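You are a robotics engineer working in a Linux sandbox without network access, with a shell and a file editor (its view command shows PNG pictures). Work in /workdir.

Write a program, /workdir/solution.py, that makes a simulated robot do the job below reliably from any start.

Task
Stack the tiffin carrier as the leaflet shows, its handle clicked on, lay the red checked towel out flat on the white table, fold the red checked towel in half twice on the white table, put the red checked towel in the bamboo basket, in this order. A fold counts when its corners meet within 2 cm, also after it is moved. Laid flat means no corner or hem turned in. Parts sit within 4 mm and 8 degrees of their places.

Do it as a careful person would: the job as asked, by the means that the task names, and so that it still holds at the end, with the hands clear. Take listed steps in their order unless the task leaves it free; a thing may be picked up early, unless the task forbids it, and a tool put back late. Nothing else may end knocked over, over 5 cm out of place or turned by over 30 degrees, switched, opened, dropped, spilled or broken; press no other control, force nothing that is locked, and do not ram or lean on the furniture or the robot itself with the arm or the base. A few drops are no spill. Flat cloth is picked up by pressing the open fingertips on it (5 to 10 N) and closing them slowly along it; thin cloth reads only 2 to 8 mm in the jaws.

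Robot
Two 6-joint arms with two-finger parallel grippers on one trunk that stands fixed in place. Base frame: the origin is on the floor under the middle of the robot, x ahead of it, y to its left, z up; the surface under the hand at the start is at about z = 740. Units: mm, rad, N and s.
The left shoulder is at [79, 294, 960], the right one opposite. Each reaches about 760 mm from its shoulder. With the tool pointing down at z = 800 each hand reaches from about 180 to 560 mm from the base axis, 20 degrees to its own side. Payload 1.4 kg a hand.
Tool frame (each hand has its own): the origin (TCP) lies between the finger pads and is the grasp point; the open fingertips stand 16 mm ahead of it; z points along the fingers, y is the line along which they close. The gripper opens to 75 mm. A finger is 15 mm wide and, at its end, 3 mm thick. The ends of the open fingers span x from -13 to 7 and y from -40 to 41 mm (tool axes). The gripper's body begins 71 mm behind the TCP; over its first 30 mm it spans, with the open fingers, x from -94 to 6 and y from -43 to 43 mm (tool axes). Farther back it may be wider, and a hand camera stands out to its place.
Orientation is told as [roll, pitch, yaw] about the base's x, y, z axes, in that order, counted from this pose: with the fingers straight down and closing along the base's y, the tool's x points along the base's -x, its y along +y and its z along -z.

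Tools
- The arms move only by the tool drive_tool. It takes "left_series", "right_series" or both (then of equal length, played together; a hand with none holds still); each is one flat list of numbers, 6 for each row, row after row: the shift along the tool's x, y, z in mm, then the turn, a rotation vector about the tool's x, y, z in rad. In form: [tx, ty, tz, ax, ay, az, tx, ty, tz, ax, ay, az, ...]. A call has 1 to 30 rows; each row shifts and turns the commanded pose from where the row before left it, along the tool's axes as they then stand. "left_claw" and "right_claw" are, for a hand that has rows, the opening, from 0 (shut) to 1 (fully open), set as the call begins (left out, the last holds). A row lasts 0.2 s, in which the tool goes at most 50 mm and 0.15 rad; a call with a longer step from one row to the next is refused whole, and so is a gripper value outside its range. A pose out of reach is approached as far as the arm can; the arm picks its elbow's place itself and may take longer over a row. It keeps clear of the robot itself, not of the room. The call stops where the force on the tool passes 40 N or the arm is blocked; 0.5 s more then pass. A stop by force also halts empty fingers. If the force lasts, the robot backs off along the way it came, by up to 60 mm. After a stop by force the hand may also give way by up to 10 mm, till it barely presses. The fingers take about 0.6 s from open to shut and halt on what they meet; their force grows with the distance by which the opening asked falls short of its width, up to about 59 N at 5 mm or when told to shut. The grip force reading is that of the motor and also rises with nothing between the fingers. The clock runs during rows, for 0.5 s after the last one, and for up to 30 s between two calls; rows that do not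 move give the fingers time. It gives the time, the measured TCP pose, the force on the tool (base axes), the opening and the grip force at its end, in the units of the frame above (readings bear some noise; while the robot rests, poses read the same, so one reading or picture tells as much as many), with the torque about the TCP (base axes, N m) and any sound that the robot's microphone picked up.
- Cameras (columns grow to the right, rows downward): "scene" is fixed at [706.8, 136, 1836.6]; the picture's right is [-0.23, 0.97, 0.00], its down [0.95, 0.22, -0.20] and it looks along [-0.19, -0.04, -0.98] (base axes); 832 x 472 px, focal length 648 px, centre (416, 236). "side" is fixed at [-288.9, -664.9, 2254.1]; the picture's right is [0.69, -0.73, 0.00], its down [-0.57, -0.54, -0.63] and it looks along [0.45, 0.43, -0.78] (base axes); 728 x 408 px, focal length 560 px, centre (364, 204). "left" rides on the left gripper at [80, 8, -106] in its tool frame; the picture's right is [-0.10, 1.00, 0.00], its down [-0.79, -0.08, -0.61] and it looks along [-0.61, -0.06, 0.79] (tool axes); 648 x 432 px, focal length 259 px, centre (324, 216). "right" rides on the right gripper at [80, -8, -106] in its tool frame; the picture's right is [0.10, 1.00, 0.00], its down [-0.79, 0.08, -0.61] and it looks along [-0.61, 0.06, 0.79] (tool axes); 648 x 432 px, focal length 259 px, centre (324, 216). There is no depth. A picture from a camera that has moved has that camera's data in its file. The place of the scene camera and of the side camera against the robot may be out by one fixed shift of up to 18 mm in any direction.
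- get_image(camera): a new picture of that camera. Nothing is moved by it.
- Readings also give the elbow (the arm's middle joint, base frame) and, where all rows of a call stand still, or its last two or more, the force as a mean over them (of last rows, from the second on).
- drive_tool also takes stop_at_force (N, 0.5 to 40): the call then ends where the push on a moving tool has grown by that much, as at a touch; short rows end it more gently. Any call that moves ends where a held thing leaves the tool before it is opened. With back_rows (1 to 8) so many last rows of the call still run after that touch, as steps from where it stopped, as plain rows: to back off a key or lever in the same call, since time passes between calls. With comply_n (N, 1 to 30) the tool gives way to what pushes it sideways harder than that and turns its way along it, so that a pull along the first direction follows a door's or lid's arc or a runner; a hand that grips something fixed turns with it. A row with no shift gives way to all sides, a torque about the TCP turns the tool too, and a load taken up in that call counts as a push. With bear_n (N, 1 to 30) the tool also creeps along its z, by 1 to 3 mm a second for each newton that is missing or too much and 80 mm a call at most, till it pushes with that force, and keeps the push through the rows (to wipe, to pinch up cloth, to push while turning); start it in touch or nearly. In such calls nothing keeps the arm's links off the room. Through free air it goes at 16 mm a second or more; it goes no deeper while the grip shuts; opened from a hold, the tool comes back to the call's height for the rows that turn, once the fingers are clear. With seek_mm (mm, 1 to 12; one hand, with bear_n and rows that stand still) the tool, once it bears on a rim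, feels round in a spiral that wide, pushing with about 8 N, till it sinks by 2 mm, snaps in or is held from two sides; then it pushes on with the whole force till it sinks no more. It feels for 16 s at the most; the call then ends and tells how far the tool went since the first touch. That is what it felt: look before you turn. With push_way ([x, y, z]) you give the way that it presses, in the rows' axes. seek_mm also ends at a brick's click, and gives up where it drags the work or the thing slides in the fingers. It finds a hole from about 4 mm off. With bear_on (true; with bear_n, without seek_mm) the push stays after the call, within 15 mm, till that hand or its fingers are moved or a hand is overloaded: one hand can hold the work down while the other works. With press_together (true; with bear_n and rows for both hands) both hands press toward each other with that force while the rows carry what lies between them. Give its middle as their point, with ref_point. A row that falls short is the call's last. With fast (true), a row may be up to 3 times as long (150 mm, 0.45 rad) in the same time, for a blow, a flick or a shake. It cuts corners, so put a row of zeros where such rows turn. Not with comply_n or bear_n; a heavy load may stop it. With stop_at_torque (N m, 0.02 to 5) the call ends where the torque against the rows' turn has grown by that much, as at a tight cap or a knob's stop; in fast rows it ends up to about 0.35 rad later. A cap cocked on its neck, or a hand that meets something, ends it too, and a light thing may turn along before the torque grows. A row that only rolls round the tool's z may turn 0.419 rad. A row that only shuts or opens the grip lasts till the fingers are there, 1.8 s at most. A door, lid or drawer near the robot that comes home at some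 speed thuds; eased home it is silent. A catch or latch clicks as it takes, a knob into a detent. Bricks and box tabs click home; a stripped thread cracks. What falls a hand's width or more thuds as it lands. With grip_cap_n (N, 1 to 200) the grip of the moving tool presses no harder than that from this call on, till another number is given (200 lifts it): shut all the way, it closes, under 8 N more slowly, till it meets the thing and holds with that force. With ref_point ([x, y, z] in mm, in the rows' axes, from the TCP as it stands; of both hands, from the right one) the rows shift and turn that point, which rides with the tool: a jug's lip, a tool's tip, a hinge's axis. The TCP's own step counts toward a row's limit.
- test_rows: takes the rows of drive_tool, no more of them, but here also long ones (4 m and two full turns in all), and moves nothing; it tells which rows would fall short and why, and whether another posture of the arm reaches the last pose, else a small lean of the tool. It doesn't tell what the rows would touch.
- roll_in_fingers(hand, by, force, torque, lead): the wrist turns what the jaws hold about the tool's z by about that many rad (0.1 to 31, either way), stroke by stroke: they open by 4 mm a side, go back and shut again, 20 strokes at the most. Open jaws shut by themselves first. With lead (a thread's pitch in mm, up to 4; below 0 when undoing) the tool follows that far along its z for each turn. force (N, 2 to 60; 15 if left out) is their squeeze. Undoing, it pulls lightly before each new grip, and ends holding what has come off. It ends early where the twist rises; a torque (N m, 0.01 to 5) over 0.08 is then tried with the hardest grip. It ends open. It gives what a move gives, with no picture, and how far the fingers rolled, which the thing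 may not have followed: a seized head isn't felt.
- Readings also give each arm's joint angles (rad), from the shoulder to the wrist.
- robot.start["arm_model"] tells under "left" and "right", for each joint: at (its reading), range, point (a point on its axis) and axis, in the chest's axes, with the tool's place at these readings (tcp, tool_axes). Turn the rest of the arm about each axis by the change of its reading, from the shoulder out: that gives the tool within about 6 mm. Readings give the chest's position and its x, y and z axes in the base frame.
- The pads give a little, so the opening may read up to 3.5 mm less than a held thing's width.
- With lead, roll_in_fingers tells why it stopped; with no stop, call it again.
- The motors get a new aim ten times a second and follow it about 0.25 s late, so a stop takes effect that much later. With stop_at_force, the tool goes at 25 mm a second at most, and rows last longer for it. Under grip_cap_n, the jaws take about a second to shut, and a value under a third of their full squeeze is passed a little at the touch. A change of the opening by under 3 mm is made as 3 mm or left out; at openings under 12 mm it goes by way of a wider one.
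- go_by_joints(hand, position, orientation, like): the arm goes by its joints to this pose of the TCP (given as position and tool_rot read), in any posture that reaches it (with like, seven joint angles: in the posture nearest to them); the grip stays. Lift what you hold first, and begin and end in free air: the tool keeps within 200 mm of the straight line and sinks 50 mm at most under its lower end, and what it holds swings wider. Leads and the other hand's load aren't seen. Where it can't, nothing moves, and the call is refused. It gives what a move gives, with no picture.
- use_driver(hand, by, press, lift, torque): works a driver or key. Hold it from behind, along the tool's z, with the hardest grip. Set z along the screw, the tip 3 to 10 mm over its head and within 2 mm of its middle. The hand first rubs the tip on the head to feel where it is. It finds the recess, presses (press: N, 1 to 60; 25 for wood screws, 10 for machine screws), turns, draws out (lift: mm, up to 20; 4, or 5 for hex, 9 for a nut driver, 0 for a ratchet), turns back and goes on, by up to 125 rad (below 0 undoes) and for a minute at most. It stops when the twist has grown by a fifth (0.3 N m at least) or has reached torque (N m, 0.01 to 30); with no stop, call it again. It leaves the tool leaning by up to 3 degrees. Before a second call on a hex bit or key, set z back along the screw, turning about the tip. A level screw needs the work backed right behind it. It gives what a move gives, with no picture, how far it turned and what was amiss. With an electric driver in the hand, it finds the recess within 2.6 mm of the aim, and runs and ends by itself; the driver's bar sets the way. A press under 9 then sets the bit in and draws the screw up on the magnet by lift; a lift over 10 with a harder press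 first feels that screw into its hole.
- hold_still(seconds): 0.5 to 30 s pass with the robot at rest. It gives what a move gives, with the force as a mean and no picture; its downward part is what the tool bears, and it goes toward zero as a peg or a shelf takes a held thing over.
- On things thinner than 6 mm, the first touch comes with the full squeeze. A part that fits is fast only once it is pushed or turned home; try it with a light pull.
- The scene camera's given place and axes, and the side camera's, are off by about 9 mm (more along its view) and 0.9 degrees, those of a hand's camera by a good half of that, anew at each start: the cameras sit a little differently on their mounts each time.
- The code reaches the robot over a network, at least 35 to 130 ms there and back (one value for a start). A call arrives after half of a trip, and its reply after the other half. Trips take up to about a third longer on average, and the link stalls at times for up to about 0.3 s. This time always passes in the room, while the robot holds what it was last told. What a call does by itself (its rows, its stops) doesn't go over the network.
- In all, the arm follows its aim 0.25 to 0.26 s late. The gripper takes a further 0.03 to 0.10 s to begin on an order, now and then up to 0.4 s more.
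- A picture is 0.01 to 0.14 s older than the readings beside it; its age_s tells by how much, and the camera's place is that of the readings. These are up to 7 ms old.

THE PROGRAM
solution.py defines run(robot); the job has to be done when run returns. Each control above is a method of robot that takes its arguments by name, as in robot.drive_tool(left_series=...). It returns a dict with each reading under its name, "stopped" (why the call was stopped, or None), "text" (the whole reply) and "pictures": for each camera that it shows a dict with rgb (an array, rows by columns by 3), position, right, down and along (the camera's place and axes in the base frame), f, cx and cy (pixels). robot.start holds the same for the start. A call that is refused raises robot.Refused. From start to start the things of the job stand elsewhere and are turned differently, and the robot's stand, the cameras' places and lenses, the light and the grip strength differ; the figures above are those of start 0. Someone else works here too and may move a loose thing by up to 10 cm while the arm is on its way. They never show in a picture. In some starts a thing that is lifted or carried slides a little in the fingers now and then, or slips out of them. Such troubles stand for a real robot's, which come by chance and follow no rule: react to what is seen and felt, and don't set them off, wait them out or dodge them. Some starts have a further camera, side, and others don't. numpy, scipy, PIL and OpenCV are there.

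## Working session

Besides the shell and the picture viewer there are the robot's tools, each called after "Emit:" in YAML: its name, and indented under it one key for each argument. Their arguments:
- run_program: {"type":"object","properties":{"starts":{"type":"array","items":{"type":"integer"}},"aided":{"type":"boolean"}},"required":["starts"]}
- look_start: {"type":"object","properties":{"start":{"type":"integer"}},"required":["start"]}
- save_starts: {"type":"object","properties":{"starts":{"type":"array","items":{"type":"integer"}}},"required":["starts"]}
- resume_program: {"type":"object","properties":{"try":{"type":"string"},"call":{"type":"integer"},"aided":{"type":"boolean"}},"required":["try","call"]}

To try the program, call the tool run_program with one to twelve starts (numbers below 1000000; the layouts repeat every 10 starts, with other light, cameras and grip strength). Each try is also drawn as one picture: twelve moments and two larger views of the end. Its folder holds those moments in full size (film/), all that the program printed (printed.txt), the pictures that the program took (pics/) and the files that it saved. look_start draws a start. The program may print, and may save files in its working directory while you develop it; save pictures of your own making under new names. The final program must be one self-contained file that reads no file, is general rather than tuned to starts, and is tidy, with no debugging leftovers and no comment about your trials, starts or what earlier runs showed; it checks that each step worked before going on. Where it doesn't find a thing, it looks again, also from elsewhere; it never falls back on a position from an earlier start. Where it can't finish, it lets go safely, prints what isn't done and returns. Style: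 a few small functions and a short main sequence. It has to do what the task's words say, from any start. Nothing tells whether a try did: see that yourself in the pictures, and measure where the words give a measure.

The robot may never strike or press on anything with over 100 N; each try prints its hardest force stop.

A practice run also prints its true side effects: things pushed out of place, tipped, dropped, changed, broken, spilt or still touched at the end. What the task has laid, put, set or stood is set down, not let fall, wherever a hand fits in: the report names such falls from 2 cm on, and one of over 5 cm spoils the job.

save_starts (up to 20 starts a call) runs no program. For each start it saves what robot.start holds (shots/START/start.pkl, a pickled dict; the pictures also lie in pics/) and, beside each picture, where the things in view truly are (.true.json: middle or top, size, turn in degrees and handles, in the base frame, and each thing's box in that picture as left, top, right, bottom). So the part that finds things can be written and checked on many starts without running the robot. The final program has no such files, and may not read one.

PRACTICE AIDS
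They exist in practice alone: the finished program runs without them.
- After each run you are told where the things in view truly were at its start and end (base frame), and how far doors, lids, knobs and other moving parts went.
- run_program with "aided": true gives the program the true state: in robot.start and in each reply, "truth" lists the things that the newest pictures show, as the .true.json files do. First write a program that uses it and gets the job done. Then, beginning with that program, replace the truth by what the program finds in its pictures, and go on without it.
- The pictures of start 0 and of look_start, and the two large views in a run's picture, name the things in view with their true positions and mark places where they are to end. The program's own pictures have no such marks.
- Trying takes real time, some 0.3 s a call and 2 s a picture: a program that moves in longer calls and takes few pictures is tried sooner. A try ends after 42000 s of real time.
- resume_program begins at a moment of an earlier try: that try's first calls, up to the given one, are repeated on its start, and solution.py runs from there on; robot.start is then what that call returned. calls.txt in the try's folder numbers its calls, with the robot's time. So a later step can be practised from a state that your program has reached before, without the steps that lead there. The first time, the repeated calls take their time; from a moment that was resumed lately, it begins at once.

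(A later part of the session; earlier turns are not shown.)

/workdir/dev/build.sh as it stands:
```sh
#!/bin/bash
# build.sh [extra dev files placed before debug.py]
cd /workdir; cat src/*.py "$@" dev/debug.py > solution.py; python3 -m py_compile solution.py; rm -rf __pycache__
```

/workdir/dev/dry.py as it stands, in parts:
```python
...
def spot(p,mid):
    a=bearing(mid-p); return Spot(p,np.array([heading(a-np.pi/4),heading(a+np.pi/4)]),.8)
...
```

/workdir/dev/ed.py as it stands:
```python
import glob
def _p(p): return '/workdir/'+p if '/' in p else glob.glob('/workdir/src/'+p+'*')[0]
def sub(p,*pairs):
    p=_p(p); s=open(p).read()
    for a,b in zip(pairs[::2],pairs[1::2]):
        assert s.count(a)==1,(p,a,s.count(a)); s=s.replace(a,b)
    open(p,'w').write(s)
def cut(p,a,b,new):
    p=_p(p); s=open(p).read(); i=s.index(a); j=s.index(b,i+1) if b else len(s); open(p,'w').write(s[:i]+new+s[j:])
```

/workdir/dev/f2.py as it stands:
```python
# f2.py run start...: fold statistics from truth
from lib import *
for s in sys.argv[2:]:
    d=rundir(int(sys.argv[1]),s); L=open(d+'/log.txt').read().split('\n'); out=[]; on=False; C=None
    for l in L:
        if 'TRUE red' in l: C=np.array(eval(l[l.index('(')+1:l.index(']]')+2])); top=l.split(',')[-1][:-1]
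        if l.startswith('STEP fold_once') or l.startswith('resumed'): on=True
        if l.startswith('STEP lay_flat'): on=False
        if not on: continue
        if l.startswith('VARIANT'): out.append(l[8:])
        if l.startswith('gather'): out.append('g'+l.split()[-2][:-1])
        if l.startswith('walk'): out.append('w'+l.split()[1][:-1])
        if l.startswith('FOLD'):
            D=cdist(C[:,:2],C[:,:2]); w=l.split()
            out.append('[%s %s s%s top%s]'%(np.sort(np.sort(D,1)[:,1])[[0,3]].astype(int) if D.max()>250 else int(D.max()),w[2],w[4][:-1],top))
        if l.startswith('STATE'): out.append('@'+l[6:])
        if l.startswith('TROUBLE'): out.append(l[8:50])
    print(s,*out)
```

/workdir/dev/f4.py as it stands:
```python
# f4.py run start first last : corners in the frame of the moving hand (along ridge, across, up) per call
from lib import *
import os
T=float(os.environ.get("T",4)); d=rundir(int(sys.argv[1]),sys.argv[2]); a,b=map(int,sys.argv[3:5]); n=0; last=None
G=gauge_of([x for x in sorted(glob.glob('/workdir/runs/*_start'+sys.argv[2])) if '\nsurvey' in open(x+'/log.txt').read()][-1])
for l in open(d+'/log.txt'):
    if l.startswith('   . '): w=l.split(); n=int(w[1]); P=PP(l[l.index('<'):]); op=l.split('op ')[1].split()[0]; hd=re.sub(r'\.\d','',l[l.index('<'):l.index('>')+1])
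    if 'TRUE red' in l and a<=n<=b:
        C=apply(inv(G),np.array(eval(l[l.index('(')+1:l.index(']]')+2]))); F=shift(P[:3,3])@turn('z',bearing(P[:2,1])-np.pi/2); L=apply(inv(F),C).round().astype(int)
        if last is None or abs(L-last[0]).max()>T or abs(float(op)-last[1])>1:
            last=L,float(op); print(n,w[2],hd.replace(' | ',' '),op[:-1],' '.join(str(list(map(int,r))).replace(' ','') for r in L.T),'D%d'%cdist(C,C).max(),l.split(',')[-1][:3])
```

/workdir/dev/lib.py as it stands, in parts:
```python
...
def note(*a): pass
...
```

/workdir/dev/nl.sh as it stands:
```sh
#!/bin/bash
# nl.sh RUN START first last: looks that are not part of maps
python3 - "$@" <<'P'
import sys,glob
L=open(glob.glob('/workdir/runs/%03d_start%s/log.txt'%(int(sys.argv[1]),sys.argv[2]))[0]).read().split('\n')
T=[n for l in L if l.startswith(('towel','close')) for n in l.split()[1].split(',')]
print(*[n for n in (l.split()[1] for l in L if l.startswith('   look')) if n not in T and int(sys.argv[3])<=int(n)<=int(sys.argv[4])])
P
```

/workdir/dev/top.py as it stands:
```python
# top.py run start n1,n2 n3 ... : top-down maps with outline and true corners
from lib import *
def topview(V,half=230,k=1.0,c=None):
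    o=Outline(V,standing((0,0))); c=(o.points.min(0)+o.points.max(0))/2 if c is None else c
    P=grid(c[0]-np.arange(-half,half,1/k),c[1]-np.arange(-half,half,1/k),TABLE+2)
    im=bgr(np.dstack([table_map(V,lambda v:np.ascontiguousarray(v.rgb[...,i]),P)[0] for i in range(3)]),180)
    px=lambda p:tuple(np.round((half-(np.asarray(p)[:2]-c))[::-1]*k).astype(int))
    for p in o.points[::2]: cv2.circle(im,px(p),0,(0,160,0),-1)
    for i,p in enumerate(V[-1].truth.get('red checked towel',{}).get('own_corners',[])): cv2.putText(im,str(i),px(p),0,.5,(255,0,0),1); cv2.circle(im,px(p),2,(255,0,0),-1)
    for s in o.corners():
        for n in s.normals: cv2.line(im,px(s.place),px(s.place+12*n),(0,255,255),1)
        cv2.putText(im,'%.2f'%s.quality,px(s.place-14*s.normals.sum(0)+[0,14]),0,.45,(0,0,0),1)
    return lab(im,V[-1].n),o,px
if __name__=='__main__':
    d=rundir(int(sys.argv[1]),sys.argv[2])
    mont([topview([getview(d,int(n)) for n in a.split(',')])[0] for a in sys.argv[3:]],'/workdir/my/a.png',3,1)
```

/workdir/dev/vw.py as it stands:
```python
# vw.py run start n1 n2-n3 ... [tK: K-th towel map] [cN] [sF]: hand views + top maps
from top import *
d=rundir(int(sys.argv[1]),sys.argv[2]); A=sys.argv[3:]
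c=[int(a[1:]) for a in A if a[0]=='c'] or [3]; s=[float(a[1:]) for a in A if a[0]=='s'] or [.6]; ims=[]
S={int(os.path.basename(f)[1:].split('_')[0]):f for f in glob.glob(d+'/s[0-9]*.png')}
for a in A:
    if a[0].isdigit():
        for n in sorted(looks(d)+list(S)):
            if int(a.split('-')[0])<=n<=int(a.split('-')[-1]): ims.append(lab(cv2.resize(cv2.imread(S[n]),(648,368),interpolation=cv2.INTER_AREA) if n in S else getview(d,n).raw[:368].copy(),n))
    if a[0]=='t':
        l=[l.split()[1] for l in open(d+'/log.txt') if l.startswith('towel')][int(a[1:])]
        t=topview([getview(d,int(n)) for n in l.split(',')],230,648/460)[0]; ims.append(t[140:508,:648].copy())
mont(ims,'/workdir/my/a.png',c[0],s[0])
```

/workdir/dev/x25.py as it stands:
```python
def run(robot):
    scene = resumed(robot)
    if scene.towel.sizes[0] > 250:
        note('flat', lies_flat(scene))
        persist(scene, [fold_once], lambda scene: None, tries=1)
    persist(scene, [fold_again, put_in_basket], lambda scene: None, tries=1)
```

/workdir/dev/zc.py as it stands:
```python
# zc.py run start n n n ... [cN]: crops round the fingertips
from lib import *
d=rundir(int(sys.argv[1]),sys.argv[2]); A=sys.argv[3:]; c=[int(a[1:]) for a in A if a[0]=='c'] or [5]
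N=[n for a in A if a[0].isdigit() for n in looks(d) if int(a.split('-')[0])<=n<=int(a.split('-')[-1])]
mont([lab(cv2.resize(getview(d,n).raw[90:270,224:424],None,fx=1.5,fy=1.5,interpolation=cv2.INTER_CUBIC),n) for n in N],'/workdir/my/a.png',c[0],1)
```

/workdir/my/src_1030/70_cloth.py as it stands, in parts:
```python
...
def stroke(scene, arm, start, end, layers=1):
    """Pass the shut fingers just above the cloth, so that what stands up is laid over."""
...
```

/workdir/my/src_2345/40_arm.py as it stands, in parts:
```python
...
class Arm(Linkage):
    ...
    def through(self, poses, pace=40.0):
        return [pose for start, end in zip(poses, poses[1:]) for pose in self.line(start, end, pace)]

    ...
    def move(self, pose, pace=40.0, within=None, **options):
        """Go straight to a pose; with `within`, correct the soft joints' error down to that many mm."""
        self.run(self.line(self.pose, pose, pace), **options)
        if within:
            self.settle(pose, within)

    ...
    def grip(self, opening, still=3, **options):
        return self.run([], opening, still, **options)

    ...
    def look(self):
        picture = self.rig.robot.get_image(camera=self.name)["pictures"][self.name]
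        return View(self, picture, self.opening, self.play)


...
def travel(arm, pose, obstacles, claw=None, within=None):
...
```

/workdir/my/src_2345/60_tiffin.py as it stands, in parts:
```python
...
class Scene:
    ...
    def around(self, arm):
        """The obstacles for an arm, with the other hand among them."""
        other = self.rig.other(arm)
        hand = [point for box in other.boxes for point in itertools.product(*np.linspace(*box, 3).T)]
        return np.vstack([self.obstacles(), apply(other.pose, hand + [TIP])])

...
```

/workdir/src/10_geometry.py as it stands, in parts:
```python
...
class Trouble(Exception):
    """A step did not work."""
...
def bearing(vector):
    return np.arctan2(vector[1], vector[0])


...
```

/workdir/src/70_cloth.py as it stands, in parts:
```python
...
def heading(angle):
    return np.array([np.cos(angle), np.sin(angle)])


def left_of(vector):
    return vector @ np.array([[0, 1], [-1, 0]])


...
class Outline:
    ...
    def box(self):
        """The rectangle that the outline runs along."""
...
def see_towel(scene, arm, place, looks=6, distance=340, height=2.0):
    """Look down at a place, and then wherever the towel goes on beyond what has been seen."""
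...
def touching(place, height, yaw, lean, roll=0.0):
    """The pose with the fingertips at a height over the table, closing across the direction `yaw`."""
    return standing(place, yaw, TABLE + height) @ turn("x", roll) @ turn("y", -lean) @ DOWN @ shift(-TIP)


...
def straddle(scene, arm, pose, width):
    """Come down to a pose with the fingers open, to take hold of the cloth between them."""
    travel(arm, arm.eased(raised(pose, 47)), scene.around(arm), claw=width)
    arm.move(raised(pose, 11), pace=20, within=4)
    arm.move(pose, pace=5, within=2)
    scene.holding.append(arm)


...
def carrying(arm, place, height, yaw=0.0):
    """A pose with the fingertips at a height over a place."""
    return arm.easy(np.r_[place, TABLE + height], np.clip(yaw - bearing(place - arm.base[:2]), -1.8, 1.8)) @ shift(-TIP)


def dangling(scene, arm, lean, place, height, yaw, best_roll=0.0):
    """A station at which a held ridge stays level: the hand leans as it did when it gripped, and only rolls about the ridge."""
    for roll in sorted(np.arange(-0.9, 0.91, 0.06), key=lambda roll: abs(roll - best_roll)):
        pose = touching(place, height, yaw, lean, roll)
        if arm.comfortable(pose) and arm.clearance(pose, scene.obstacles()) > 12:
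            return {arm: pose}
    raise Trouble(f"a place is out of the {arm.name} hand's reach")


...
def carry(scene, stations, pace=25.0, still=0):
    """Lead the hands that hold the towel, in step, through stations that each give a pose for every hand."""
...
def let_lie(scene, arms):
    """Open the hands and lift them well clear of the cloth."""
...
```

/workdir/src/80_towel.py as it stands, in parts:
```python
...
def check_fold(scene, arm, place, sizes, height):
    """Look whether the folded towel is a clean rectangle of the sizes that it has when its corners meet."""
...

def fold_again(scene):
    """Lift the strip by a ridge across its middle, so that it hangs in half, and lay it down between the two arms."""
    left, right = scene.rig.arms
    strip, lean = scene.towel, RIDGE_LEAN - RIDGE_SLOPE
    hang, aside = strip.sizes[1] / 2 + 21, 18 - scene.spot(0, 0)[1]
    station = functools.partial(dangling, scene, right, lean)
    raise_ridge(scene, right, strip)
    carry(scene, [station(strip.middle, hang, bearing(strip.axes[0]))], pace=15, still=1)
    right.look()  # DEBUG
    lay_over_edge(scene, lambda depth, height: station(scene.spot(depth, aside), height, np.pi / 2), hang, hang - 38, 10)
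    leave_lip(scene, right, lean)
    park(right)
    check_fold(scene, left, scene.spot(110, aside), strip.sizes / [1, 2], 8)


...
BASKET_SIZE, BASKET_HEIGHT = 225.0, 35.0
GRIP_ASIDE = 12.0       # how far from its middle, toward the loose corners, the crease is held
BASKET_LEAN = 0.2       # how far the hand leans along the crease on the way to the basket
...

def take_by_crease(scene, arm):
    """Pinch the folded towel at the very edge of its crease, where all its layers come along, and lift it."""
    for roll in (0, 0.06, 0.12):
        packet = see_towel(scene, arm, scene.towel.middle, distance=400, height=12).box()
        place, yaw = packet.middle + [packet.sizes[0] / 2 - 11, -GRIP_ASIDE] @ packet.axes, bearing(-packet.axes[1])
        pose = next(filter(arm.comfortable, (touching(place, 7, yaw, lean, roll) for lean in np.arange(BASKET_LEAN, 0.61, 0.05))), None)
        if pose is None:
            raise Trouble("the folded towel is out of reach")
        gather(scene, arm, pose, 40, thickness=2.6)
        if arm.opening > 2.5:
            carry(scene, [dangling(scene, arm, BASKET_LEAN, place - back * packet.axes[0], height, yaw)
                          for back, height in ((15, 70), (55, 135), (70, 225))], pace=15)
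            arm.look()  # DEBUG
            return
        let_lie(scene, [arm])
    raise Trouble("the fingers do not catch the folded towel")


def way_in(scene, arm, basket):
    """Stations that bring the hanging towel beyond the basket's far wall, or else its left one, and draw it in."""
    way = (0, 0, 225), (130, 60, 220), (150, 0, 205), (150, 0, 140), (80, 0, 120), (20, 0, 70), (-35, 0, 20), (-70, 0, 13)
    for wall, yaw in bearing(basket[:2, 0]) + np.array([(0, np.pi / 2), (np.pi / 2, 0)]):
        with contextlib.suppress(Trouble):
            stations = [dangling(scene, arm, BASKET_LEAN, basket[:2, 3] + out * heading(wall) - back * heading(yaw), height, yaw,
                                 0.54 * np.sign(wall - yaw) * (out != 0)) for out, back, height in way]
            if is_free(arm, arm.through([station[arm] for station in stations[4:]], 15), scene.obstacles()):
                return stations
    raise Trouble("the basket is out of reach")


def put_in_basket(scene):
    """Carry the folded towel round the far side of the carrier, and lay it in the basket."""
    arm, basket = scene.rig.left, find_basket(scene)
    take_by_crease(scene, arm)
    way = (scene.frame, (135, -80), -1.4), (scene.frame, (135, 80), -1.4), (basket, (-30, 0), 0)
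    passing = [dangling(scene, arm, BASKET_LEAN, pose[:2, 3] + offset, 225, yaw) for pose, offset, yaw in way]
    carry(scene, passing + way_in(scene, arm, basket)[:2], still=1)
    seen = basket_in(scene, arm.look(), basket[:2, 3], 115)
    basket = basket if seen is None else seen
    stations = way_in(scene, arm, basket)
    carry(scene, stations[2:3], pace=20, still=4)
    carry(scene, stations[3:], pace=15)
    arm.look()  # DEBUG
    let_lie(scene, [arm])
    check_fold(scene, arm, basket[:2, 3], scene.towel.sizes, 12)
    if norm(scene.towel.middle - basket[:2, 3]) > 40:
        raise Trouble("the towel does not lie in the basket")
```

```bash
cd /workdir/dev; python3 zc.py 55 65 $(./nl.sh 55 65 603 628) c6; cp ../my/a.png ../my/b.png; python3 zc.py 56 69 $(./nl.sh 56 69 712 736) c6; python3 - <<'P'
import cv2,numpy as np
a,b=cv2.imread('../my/b.png'),cv2.imread('../my/a.png'); w=max(a.shape[1],b.shape[1])
cv2.imwrite('../my/a.png',np.vstack([np.pad(x,((0,0),(0,w-x.shape[1]),(0,0))) for x in (a,b)]))
P
for d in 055_start65 056_start69; do awk '/^STEP put_in/{f=1} f' ../runs/$d/log.txt | grep -v '^   look' | awk '/^towel/{f=1} f' | sed -n '1,/^gather/p' | cut -c1-130; done; python3 f4.py 56 69 680 700
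```

```text
towel 602,604,606 ([345.3,-84.8] 0.84) ([512.6,-61.2] 0.08) ([323.8,80.3] 0.03) ([490.0,73.4] 0.00)
   . 607 l t856 n7 <487.9 6.1 795.6 | y-82.6 p-11.6 r0.5> F [-5.9,4.4,-2.1] op 40.00
   . 608 l t857 n2 <488.0 4.7 762.1 | y-82.6 p-11.5 r0.1> F [5.5,-3.0,0.1] op 40.00
   . 609 l t858 n1 <486.5 5.9 755.2 | y-82.6 p-11.2 r-0.2> F [2.2,-0.6,0.3] op 40.00
   . 610 l t859 n2 <488.8 4.4 749.2 | y-82.6 p-11.4 r-0.0> F [-2.7,2.3,-0.3] op 40.00
   . 611 l t860 n1 <488.1 5.3 744.3 | y-82.6 p-11.3 r-0.1> F [5.2,-3.6,-0.1] op 40.00
      TRUE red checked towel ([[364,-81,749],[376,-81,741],[367,-76,742],[363,-81,742]],0.26,759)
   . 612 l t860 n1 <487.8 5.2 744.2 | y-82.6 p-11.3 r-0.1> F [1.4,-0.9,0.0] op 40.00
   . 613 l t861 n1 <486.5 5.3 744.6 | y-82.4 p-11.5 r-0.2> F [-3.8,3.3,-0.5] op 40.00
   . 614 l t862 n1 <487.2 3.8 748.5 | y-82.5 p-11.6 r0.1> F [7.0,-3.9,-0.8] op 40.00
   . 615 l t864 n4 <482.3 6.3 741.6 | y-82.2 p-11.1 r-1.1> F [4.5,-2.7,5.8] op 40.00
   . 617 l t865 n3 <481.3 5.9 742.1 | y-82.2 p-11.3 r-1.3> F [1.7,-0.5,8.0] op 3.50
      TRUE red checked towel ([[386,-83,750],[380,-81,741],[371,-76,742],[368,-80,742]],0.24,780)
   . 618 l t866 n4 <486.5 4.1 751.9 | y-82.1 p-11.8 r-0.4> F [6.0,-4.7,1.0] op 3.00
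      TRUE red checked towel ([[400,-90,745],[383,-81,741],[373,-77,742],[371,-80,742]],0.25,790)
      TRUE red checked towel ([[400,-91,745],[383,-81,741],[373,-77,742],[371,-80,742]],0.25,790)
gather left <487.7 3.1 763.7 | y-82.5 p-11.5 r0.0> 40 3.00 619
towel 711,713,715 ([357.7,104.9] 0.79) ([354.0,-62.7] 0.71) ([519.2,99.1] 0.13) ([512.8,-61.8] 0.00)
   . 716 l t945 n8 <518.4 8.1 800.7 | y-91.1 p-22.6 r0.5> F [-5.2,3.4,0.7] op 40.00
   . 717 l t946 n3 <513.1 9.0 757.5 | y-90.9 p-23.0 r0.3> F [-1.0,0.6,1.0] op 40.00
   . 718 l t947 n3 <511.0 8.2 745.4 | y-90.7 p-23.0 r-0.5> F [0.5,-0.3,1.0] op 40.00
   . 719 l t948 n1 <511.6 7.9 745.4 | y-90.6 p-22.9 r-0.7> F [2.3,-2.0,-0.2] op 40.00
   . 720 l t949 n1 <512.1 8.8 745.8 | y-90.5 p-22.9 r-0.7> F [3.0,-0.6,0.3] op 40.00
   . 721 l t950 n4 <511.1 10.1 742.7 | y-90.3 p-22.6 r-0.8> F [-3.9,1.5,8.3] op 40.00
   . 723 l t952 n3 <510.1 9.5 743.1 | y-90.2 p-22.8 r-1.3> F [-1.7,1.1,7.3] op 3.20
      TRUE red checked towel ([[356,-62,744],[363,-71,741],[376,-73,741],[378,-60,756]],0.24,765)
   . 724 l t954 n4 <512.6 7.4 747.2 | y-90.3 p-23.3 r-0.8> F [-4.4,2.3,1.0] op 3.00
      TRUE red checked towel ([[356,-62,744],[363,-71,741],[376,-73,741],[378,-60,755]],0.24,769)
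gather left <513.8 10.2 763.7 | y-90.8 p-22.9 r0.0> 40 3.00 725
680 r <483 -93 773 y0 p-19 r-0> 26.2 [-78,-96,-97,-78] [164,-163,-162,157] [-32,-31,-29,-21] D327 783
682 r <463 -93 755 y0 p-20 r0> 3.5 [-58,-73,-73,-59] [160,-155,-153,152] [-14,-13,-11,-3] D315 785
684 r <460 -94 774 y0 p-19 r-0> 3.5 [-52,-71,-71,-53] [158,-153,-151,151] [-33,-32,-30,-22] D312 803
685 r <460 -93 774 y0 p-19 r-0> 26.5 [-52,-69,-70,-53] [159,-155,-153,151] [-34,-33,-31,-23] D314 792
687 r <439 -92 759 y0 p-20 r-0> 3.8 [-34,-53,-54,-35] [152,-146,-144,146] [-18,-16,-15,-8] D298 794
689 r <437 -93 931 y0 p-6 r-0> 3.8 [-61,-71,-75,-67] [13,7,-7,28] [-158,-155,-147,-144] D36 953
691 r <268 16 924 y89 p-5 r0> 3.5 [-49,-63,-64,-56] [20,3,-29,29] [-161,-157,-149,-147] D58 947
692 r <469 26 756 y91 p-6 r-6> 3.5 [-80,-91,-93,-79] [138,131,117,130] [-14,-16,-16,-2] D24 783
693 r <484 27 752 y93 p-4 r-29> 3.5 [-85,-95,-97,-83] [129,122,109,121] [-10,-12,-12,2] D23 788
695 r <482 25 750 y93 p-4 r-29> 13.0 [-84,-93,-95,-82] [128,121,108,121] [-8,-10,-10,3] D22 787
696 r <465 19 773 y93 p-4 r-28> 13.0 [-78,-87,-90,-75] [113,106,92,105] [-30,-32,-32,-20] D24 784
698 r <464 18 773 y93 p-4 r-28> 20.0 [-77,-86,-89,-74] [112,105,91,104] [-30,-32,-32,-19] D24 783
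699 r <463 18 881 y93 p-4 r-28> 20.0 [-76,-85,-89,-73] [111,104,91,102] [-139,-141,-141,-127] D23 758
```

View /workdir/my/a.png

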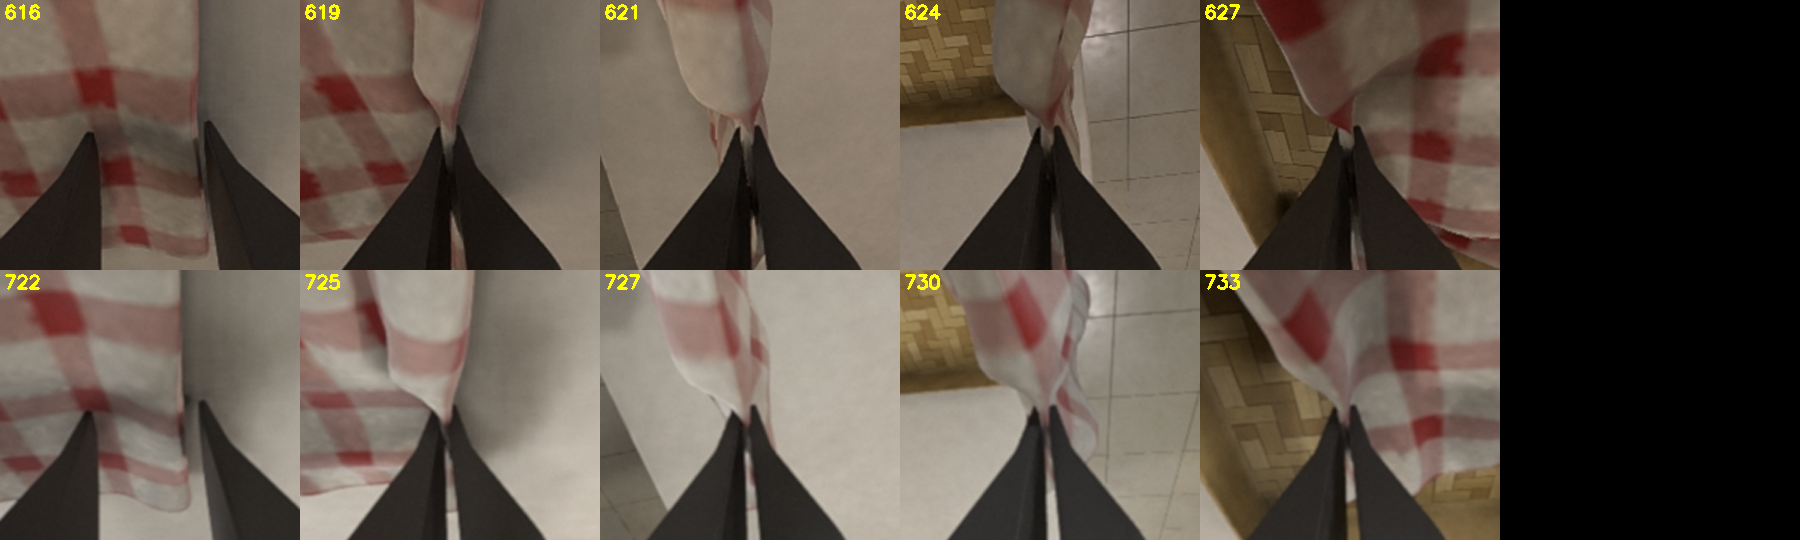

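```bash
cd /workdir/dev; awk '/^STEP put_in/{f=1} f' ../runs/050_start65/log.txt | grep -v '^   look' | awk '/^towel/{f=1} f' | sed -n '2,28p' | cut -c1-130; n=$(grep '^took' ../runs/050_start65/log.txt | head -1 | cut -d' ' -f3); python3 zc.py 50 65 $(./nl.sh 50 65 $((n-5)) $((n+12))) c5
```

```text
   . 621 l t867 n9 <476.0 0.4 798.4 | y-90.0 p-10.6 r13.0> F [-3.6,2.8,0.7] op 50.20
   . 622 l t868 n2 <480.4 0.5 763.5 | y-89.7 p-11.4 r13.0> F [-0.1,0.1,0.4] op 50.20
   . 623 l t870 n3 <480.8 0.9 749.3 | y-90.0 p-11.3 r13.1> F [-2.8,1.0,1.5] op 50.20
      TRUE red checked towel ([[353,-83,749],[369,-87,741],[360,-84,742],[353,-83,742]],0.26,760)
   . 625 l t871 n1 <480.6 0.6 749.2 | y-90.0 p-11.6 r12.9> F [0.2,0.8,0.7] op 24.30
      TRUE red checked towel ([[353,-83,749],[369,-87,741],[360,-83,742],[353,-83,742]],0.26,759)
   . 627 l t872 n1 <480.7 0.7 749.4 | y-90.0 p-11.6 r12.9> F [0.0,0.0,2.6] op 3.00
      TRUE red checked towel ([[352,-83,749],[368,-87,741],[359,-83,742],[352,-83,742]],0.26,761)
took 3.00 628
   . 629 l t873 n3 <465.4 0.1 765.8 | y-87.7 p-11.1 r0.5> F [-6.8,4.0,-0.6] op 2.70
      TRUE red checked towel ([[349,-84,749],[365,-88,741],[356,-84,742],[350,-84,742]],0.24,775)
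   . 630 l t874 n1 <464.3 0.7 764.1 | y-87.6 p-11.0 r0.3> F [-1.9,1.1,-0.4] op 12.70
      TRUE red checked towel ([[350,-84,749],[365,-88,741],[356,-84,742],[350,-84,742]],0.25,771)
   . 631 l t875 n2 <464.6 -0.3 757.5 | y-87.3 p-11.6 r-0.1> F [-0.9,0.3,1.0] op 13.00
      TRUE red checked towel ([[350,-84,749],[365,-88,741],[356,-84,742],[350,-84,742]],0.25,770)
   . 632 l t876 n1 <463.5 0.6 754.2 | y-87.2 p-11.4 r-0.3> F [0.5,0.2,2.0] op 13.00
      TRUE red checked towel ([[350,-84,749],[366,-88,741],[357,-84,742],[350,-84,742]],0.24,774)
   . 633 l t877 n1 <463.1 0.9 753.7 | y-87.2 p-11.6 r-0.1> F [-1.2,-0.1,1.1] op 1.90
      TRUE red checked towel ([[361,-93,747],[379,-95,741],[373,-93,742],[363,-93,741]],0.23,789)
took 1.90 634
   . 635 l t882 n16 <411.9 1.1 955.1 | y-88.2 p-10.8 r5.7> F [-5.7,4.2,-2.9] op 1.90
      TRUE red checked towel ([[452,-22,796],[468,-8,786],[454,-9,784],[433,-18,782]],09,970)
      TRUE red checked towel ([[456,-20,797],[474,-8,788],[459,-8,786],[438,-18,783]],09,971)
   . 637 l t888 n30 <436.2 579.4 968.6 | y-3.2 p-12.4 r10.3> F [5.2,3.5,2.2] op 1.90
      TRUE red checked towel ([[478,610,807],[465,631,795],[462,612,791],[469,592,788]],0.1,976)
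   . 638 l t893 n22 <587.3 518.1 967.4 | y93.4 p-9.7 r-32.0> F [0.1,0.2,0.0] op 1.60
      TRUE red checked towel ([[597,554,803],[581,537,789],[599,533,784],[617,529,783]],0.1,977)
```

View /workdir/my/a.png

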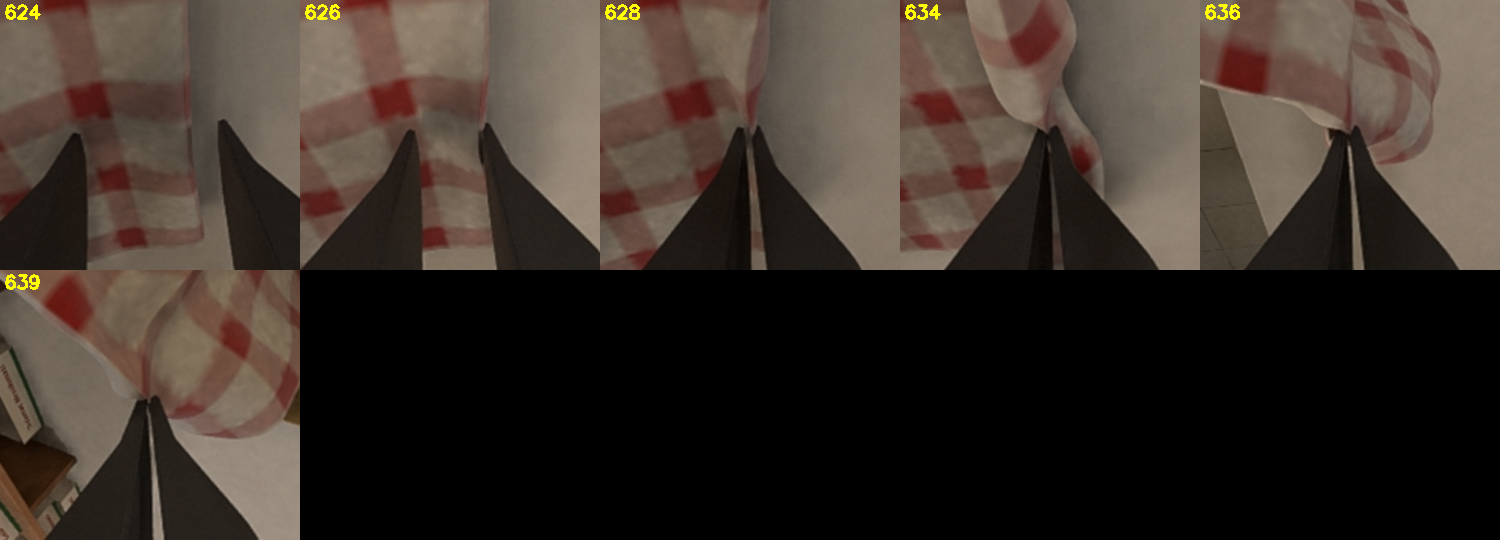

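```bash
cd /workdir/dev; cat > e.py <<'EOF'
from ed import *
cut('80_towel','def take_by_crease','def way_in','''def take_by_crease(scene, arm):
    """Catch the folded towel by both faces of its raised crease and lift it; a press on it would drag its top layer along."""
    for height in (8, 6, 4):
        packet = see_towel(scene, arm, scene.towel.middle, distance=400, height=10).box()
        place, yaw = packet.middle + [packet.sizes[0] / 2 - 14, -GRIP_ASIDE] @ packet.axes, bearing(-packet.axes[1])
        poses = (touching(place, height, yaw, lean, roll) for lean in np.arange(BASKET_LEAN, 0.61, 0.05) for roll in (0.2, 0.12))
        pose = next(filter(arm.comfortable, poses), None)
        if pose is None:
            raise Trouble("the folded towel is out of reach")
        straddle(scene, arm, pose, 46)
        arm.look()  # DEBUG
        arm.grip(20, 1)
        arm.look()  # DEBUG
        arm.grip(0, 1)
        note('took', arm.opening, arm.look().n)
        if arm.opening > 2:
            carry(scene, [dangling(scene, arm, BASKET_LEAN, place - back * packet.axes[0], lift, yaw)
                          for back, lift in ((15, 70), (55, 135), (70, 225))], pace=15)
            arm.look()  # DEBUG
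            return
        let_lie(scene, [arm])
    raise Trouble("the fingers do not catch the folded towel")


''')
sub('80_towel','''            stations = [dangling(scene, arm, BASKET_LEAN, basket[:2, 3] + out * heading(wall) - back * heading(yaw), height, yaw,
                                 0.54 * np.sign(wall - yaw) * (out != 0)) for out, back, height in way]
''','''            stations = [dangling(scene, arm, BASKET_LEAN, basket[:2, 3] + out * heading(wall) + (GRIP_ASIDE - back) * heading(yaw), height, yaw)
                        for out, back, height in way]
''','                return stations','                return stations, heading(wall)',
'way_in(scene, arm, basket)[:2], still=1)','way_in(scene, arm, basket)[0][:2], still=1)','    stations = way_in(scene, arm, basket)','    stations, wall = way_in(scene, arm, basket)',
'''    check_fold(scene, arm, basket[:2, 3], scene''','''    press_crease(scene, arm, basket[:2, 3], -wall, 1)
    check_fold(scene, arm, basket[:2, 3], scene''',
'''    check_fold(scene, left, scene.spot(110''','''    press_crease(scene, left, scene.spot(110, aside), heading(0), 14)
    check_fold(scene, left, scene.spot(110''',
'def fold_again','''def press_crease(scene, arm, place, way, height):
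    """Push the last crease outward and down to a height, near both its ends: that draws the layers even."""
    packet = see_towel(scene, arm, place, distance=400, height=12).box()
    axis = abs(packet.axes @ way).argmax()
    way = packet.axes[axis] * np.sign(packet.axes[axis] @ way)
    for aside in (-50, 50):
        edge = packet.middle + packet.sizes[axis] / 2 * way + aside * left_of(way) * np.sign(way.sum())
        above, behind, *stroke = (carrying(arm, edge + out * way, level, arm.angles[[0, 5]].sum())
                                  for out, level in ((-18, 65), (-16, 30), (-3, 17), (2, height), (0, 65)))
        travel(arm, above, scene.around(arm), claw=0)
        arm.move(behind, pace=12, within=2)
        arm.run(arm.through([arm.pose, *stroke[:2]], 5))
        arm.look()  # DEBUG
        arm.move(stroke[2], pace=20)


def fold_again''','GRIP_ASIDE = 12.0 ','GRIP_ASIDE = 8.0  ','(-70, 0, 13)','(-64, 0, 13)')
sub('70_cloth',', yaw, best_roll=0.0):',', yaw):','key=lambda roll: abs(roll - best_roll)','key=abs')
EOF
python3 e.py; ./build.sh dev/resume.py dev/x25.py
```

```text
(no output)
```

Emit:
resume_program:
  try: "042_start65"
  call: 554
  aided: true

```text
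start 65: the program ran to its end; ended at 930 s after 112 calls; force stops 0; side effects: none; picture: runs/057_start65/film.png
truly, at the start (base frame, mm): tiffin frame middle [416.0, 352.0, 831.0], turned -90.0 degrees; rice tier middle [466.0, 29.0, 766.0], turned 1.0 degrees; rendang tier middle [439.0, 195.0, 766.0], turned 175.0 degrees; green bean tier middle [569.0, 353.0, 766.0], turned -97.0 degrees; tiffin lid middle [642.0, 22.0, 753.0], turned 119.0 degrees; tiffin handle middle [580.0, 185.0, 749.0], turned -99.0 degrees; red checked towel middle [466.0, -245.0, 760.0], its own corners [[522.0, -164.0, 751.0], [500.0, -269.0, 741.0], [382.0, -347.0, 741.0], [472.0, -179.0, 741.0]], 20% lying open; white table top [737.0, 340.0, 740.0], turned -90.0 degrees; towel basket top [479.0, 593.0, 744.0], turned -92.0 degrees
truly, at the end (base frame, mm): tiffin frame middle [416.0, 351.0, 831.0], turned -90.0 degrees; rice tier middle [415.0, 350.0, 770.0], turned 90.0 degrees; rendang tier middle [415.0, 350.0, 816.0], turned -89.0 degrees; green bean tier middle [415.0, 350.0, 862.0], turned -89.0 degrees; tiffin lid middle [417.0, 352.0, 895.0], turned 114.0 degrees; tiffin handle middle [416.0, 351.0, 923.0], turned 91.0 degrees; red checked towel middle [496.0, 597.0, 749.0], its own corners [[569.0, 681.0, 749.0], [576.0, 662.0, 745.0], [575.0, 677.0, 745.0], [578.0, 675.0, 746.0]], 26% lying open; white table top [737.0, 340.0, 740.0], turned -90.0 degrees; towel basket top [479.0, 593.0, 744.0], turned -92.0 degrees; bamboo basket middle [479.0, 593.0, 757.0], turned -92.0 degrees
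```

```bash
cd /workdir/dev; python3 f2.py 57 65; python3 zc.py 57 65 $(./nl.sh 57 65 590 722) c6; T=3 python3 f4.py 57 65 584 724
```

```text
65 g3.0 w3.5 w3.5 w3.8 [14 [169.4,162.7] s17.7 top759] @618 [20 [172.3,163.5] s16.1 top766] @666
585 r <461 24 747 y93 p-5 r-29> 10.8 [-90,-90,-89,-87] [124,111,116,124] [0,-6,-5,-4] D14 784
586 r <443 17 768 y93 p-4 r-28> 12.4 [-81,-81,-82,-80] [109,95,100,108] [-21,-28,-27,-26] D15 780
588 r <443 17 769 y93 p-4 r-28> 20.5 [-82,-81,-81,-79] [105,92,98,106] [-20,-28,-26,-26] D15 761
601 l <504 -35 755 y-40 p-20 r1> 0.0 [-106,-96,-101,-108] [-131,-122,-126,-129] [-7,-15,-13,-13] D15 760
603 l <502 -29 797 y-40 p-22 r1> 0.0 [-101,-92,-97,-104] [-134,-124,-128,-132] [-49,-57,-55,-55] D15 761
610 l <502 67 750 y-42 p-7 r2> 0.0 [-30,-21,-25,-33] [-208,-200,-204,-208] [-1,-10,-8,-9] D15 759
612 l <502 67 805 y-42 p-8 r2> 0.0 [-30,-21,-25,-33] [-207,-199,-203,-207] [-55,-64,-62,-63] D15 759
629 l <491 10 748 y-91 p-11 r12> 46.2 [75,75,75,73] [-153,-141,-147,-155] [1,-8,-6,-7] D15 758
631 l <491 10 748 y-91 p-11 r12> 20.2 [74,75,75,72] [-149,-138,-143,-151] [1,-7,-5,-6] D13 759
633 l <494 10 747 y-91 p-11 r12> 3.2 [73,75,75,71] [-153,-141,-146,-153] [1,-7,-5,-5] D14 762
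635 l <424 12 956 y-90 p-10 r5> 3.2 [75,72,72,63] [-6,17,9,0] [-152,-157,-158,-163] D23 968
635 l <424 12 956 y-90 p-10 r5> 3.2 [69,72,71,62] [-11,4,-3,-14] [-154,-158,-158,-163] D20 968
637 l <432 581 967 y3 p-11 r8> 3.0 [68,62,71,64] [-15,4,1,-8] [-158,-165,-163,-166] D20 973
638 l <583 529 961 y93 p-9 r-30> 3.0 [49,47,44,44] [3,33,14,-10] [-158,-171,-170,-169] D42 965
638 l <583 529 961 y93 p-9 r-30> 3.0 [54,46,47,46] [-3,31,12,-13] [-159,-172,-171,-170] D43 965
640 l <616 580 945 y95 p-8 r-41> 3.0 [48,39,38,41] [-7,26,3,-22] [-158,-173,-171,-168] D48 948
641 l <415 596 757 y87 p-11 r-2> 2.7 [85,66,81,80] [-144,-145,-143,-146] [-10,-12,-12,-11] D19 769
643 l <413 596 756 y87 p-11 r-2> 19.7 [85,66,81,79] [-146,-146,-145,-149] [-10,-12,-12,-11] D19 765
652 l <414 535 750 y31 p-0 r-0> 0.0 [194,189,195,197] [43,25,39,35] [-2,-6,-6,-5] D19 768
654 l <403 535 787 y31 p1 r0> 0.0 [203,197,205,206] [36,19,32,29] [-38,-42,-42,-41] D18 766
658 l <409 638 752 y28 p-3 r0> 0.0 [147,142,149,151] [-40,-59,-45,-49] [-4,-8,-8,-6] D20 766
660 l <403 634 787 y28 p-4 r1> 0.0 [152,149,155,157] [-38,-58,-44,-47] [-39,-43,-43,-42] D20 766
```

View /workdir/my/a.png

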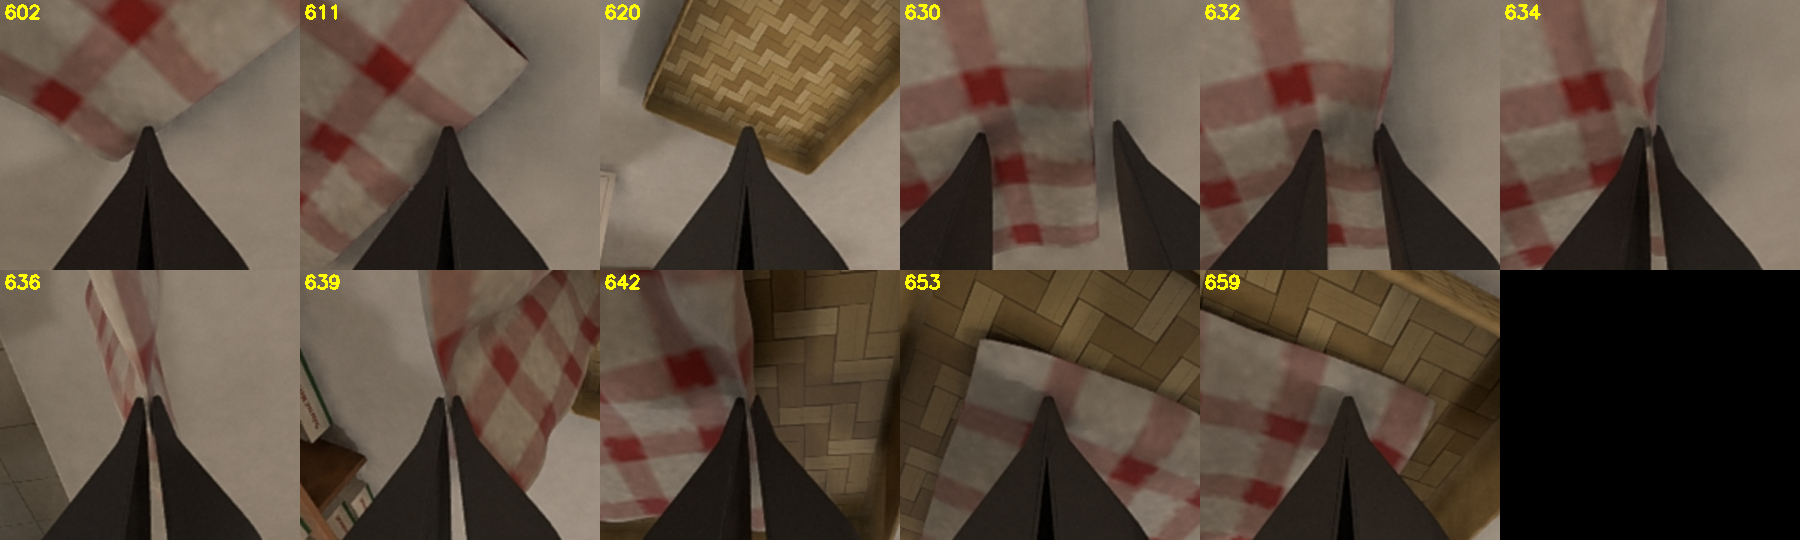

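```bash
cd /workdir/dev; grep -v -E '^   look|TRUE' ../runs/057_start65/log.txt | awk '/^   \. 595/{f=1} /^   \. 613/{f=0} /^   \. 645/{f=1} f' | cut -c1-140; python3 vw.py 57 65 646 648 662 664 c2 s0.9
```

```text
   . 645 l t910 n7 <398.3 532.8 991.5 | y35.7 p-11.6 r0.5> F [-1.2,-0.5,-1.6] op 0.00
   . 647 l t911 n2 <452.5 559.0 977.7 | y34.3 p-23.3 r0.1> F [5.2,1.6,1.9] op 0.00
towel 646,648 ([568.3,672.0] 0.90) ([403.0,671.8] 0.32) ([566.1,512.7] 0.22)
   . 649 l t913 n4 <426.2 540.2 798.7 | y31.3 p0.2 r0.1> F [-0.1,0.6,0.9] op 0.00
   . 650 l t914 n3 <425.8 537.7 775.8 | y31.1 p-0.1 r0.1> F [-3.6,-2.8,0.1] op 0.00
   . 651 l t915 n1 <425.2 537.2 770.5 | y31.1 p-0.1 r0.1> F [0.1,0.2,0.5] op 0.00
   . 652 l t917 n8 <414.8 535.1 750.7 | y31.0 p-0.3 r-0.6> F [4.0,2.8,7.0] op 0.00
   . 654 l t918 n3 <403.4 535.8 787.4 | y31.1 p1.1 r0.0> F [-0.1,-0.4,-1.3] op 0.00
   . 655 l t920 n3 <424.5 641.0 809.1 | y28.6 p-9.1 r2.4> F [-6.7,-6.2,0.0] op 0.00
   . 656 l t921 n4 <422.1 638.4 772.5 | y28.5 p-5.4 r1.6> F [-1.6,-1.1,0.5] op 0.00
   . 657 l t922 n1 <422.6 638.8 771.2 | y28.5 p-5.5 r1.6> F [-1.7,-1.1,-0.3] op 0.00
   . 658 l t924 n8 <409.4 638.6 752.5 | y28.1 p-3.8 r0.8> F [3.2,1.7,4.8] op 0.00
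   . 660 l t926 n3 <403.9 634.9 787.8 | y28.3 p-4.1 r1.1> F [6.0,6.5,-0.4] op 0.00
   . 661 l t927 n4 <417.5 548.0 939.6 | y35.2 p-11.3 r0.1> F [4.8,3.6,2.1] op 0.00
   . 663 l t928 n2 <476.4 585.6 928.7 | y35.3 p-20.5 r0.1> F [-6.6,-4.6,-2.9] op 0.00
   . 665 l t930 n3 <384.0 506.1 942.9 | y33.7 p-2.6 r0.2> F [5.1,2.1,0.9] op 0.00
towel 662,664,666 ([565.9,675.6] 0.86) ([567.8,511.5] 0.18) ([397.3,669.5] 0.14)
FOLD [485.1,591.1] [172.3,163.5] [169.4,162.7] 16.14 (0.15 0.00 0.87 0.18)
STATE 666
real 341.00
```

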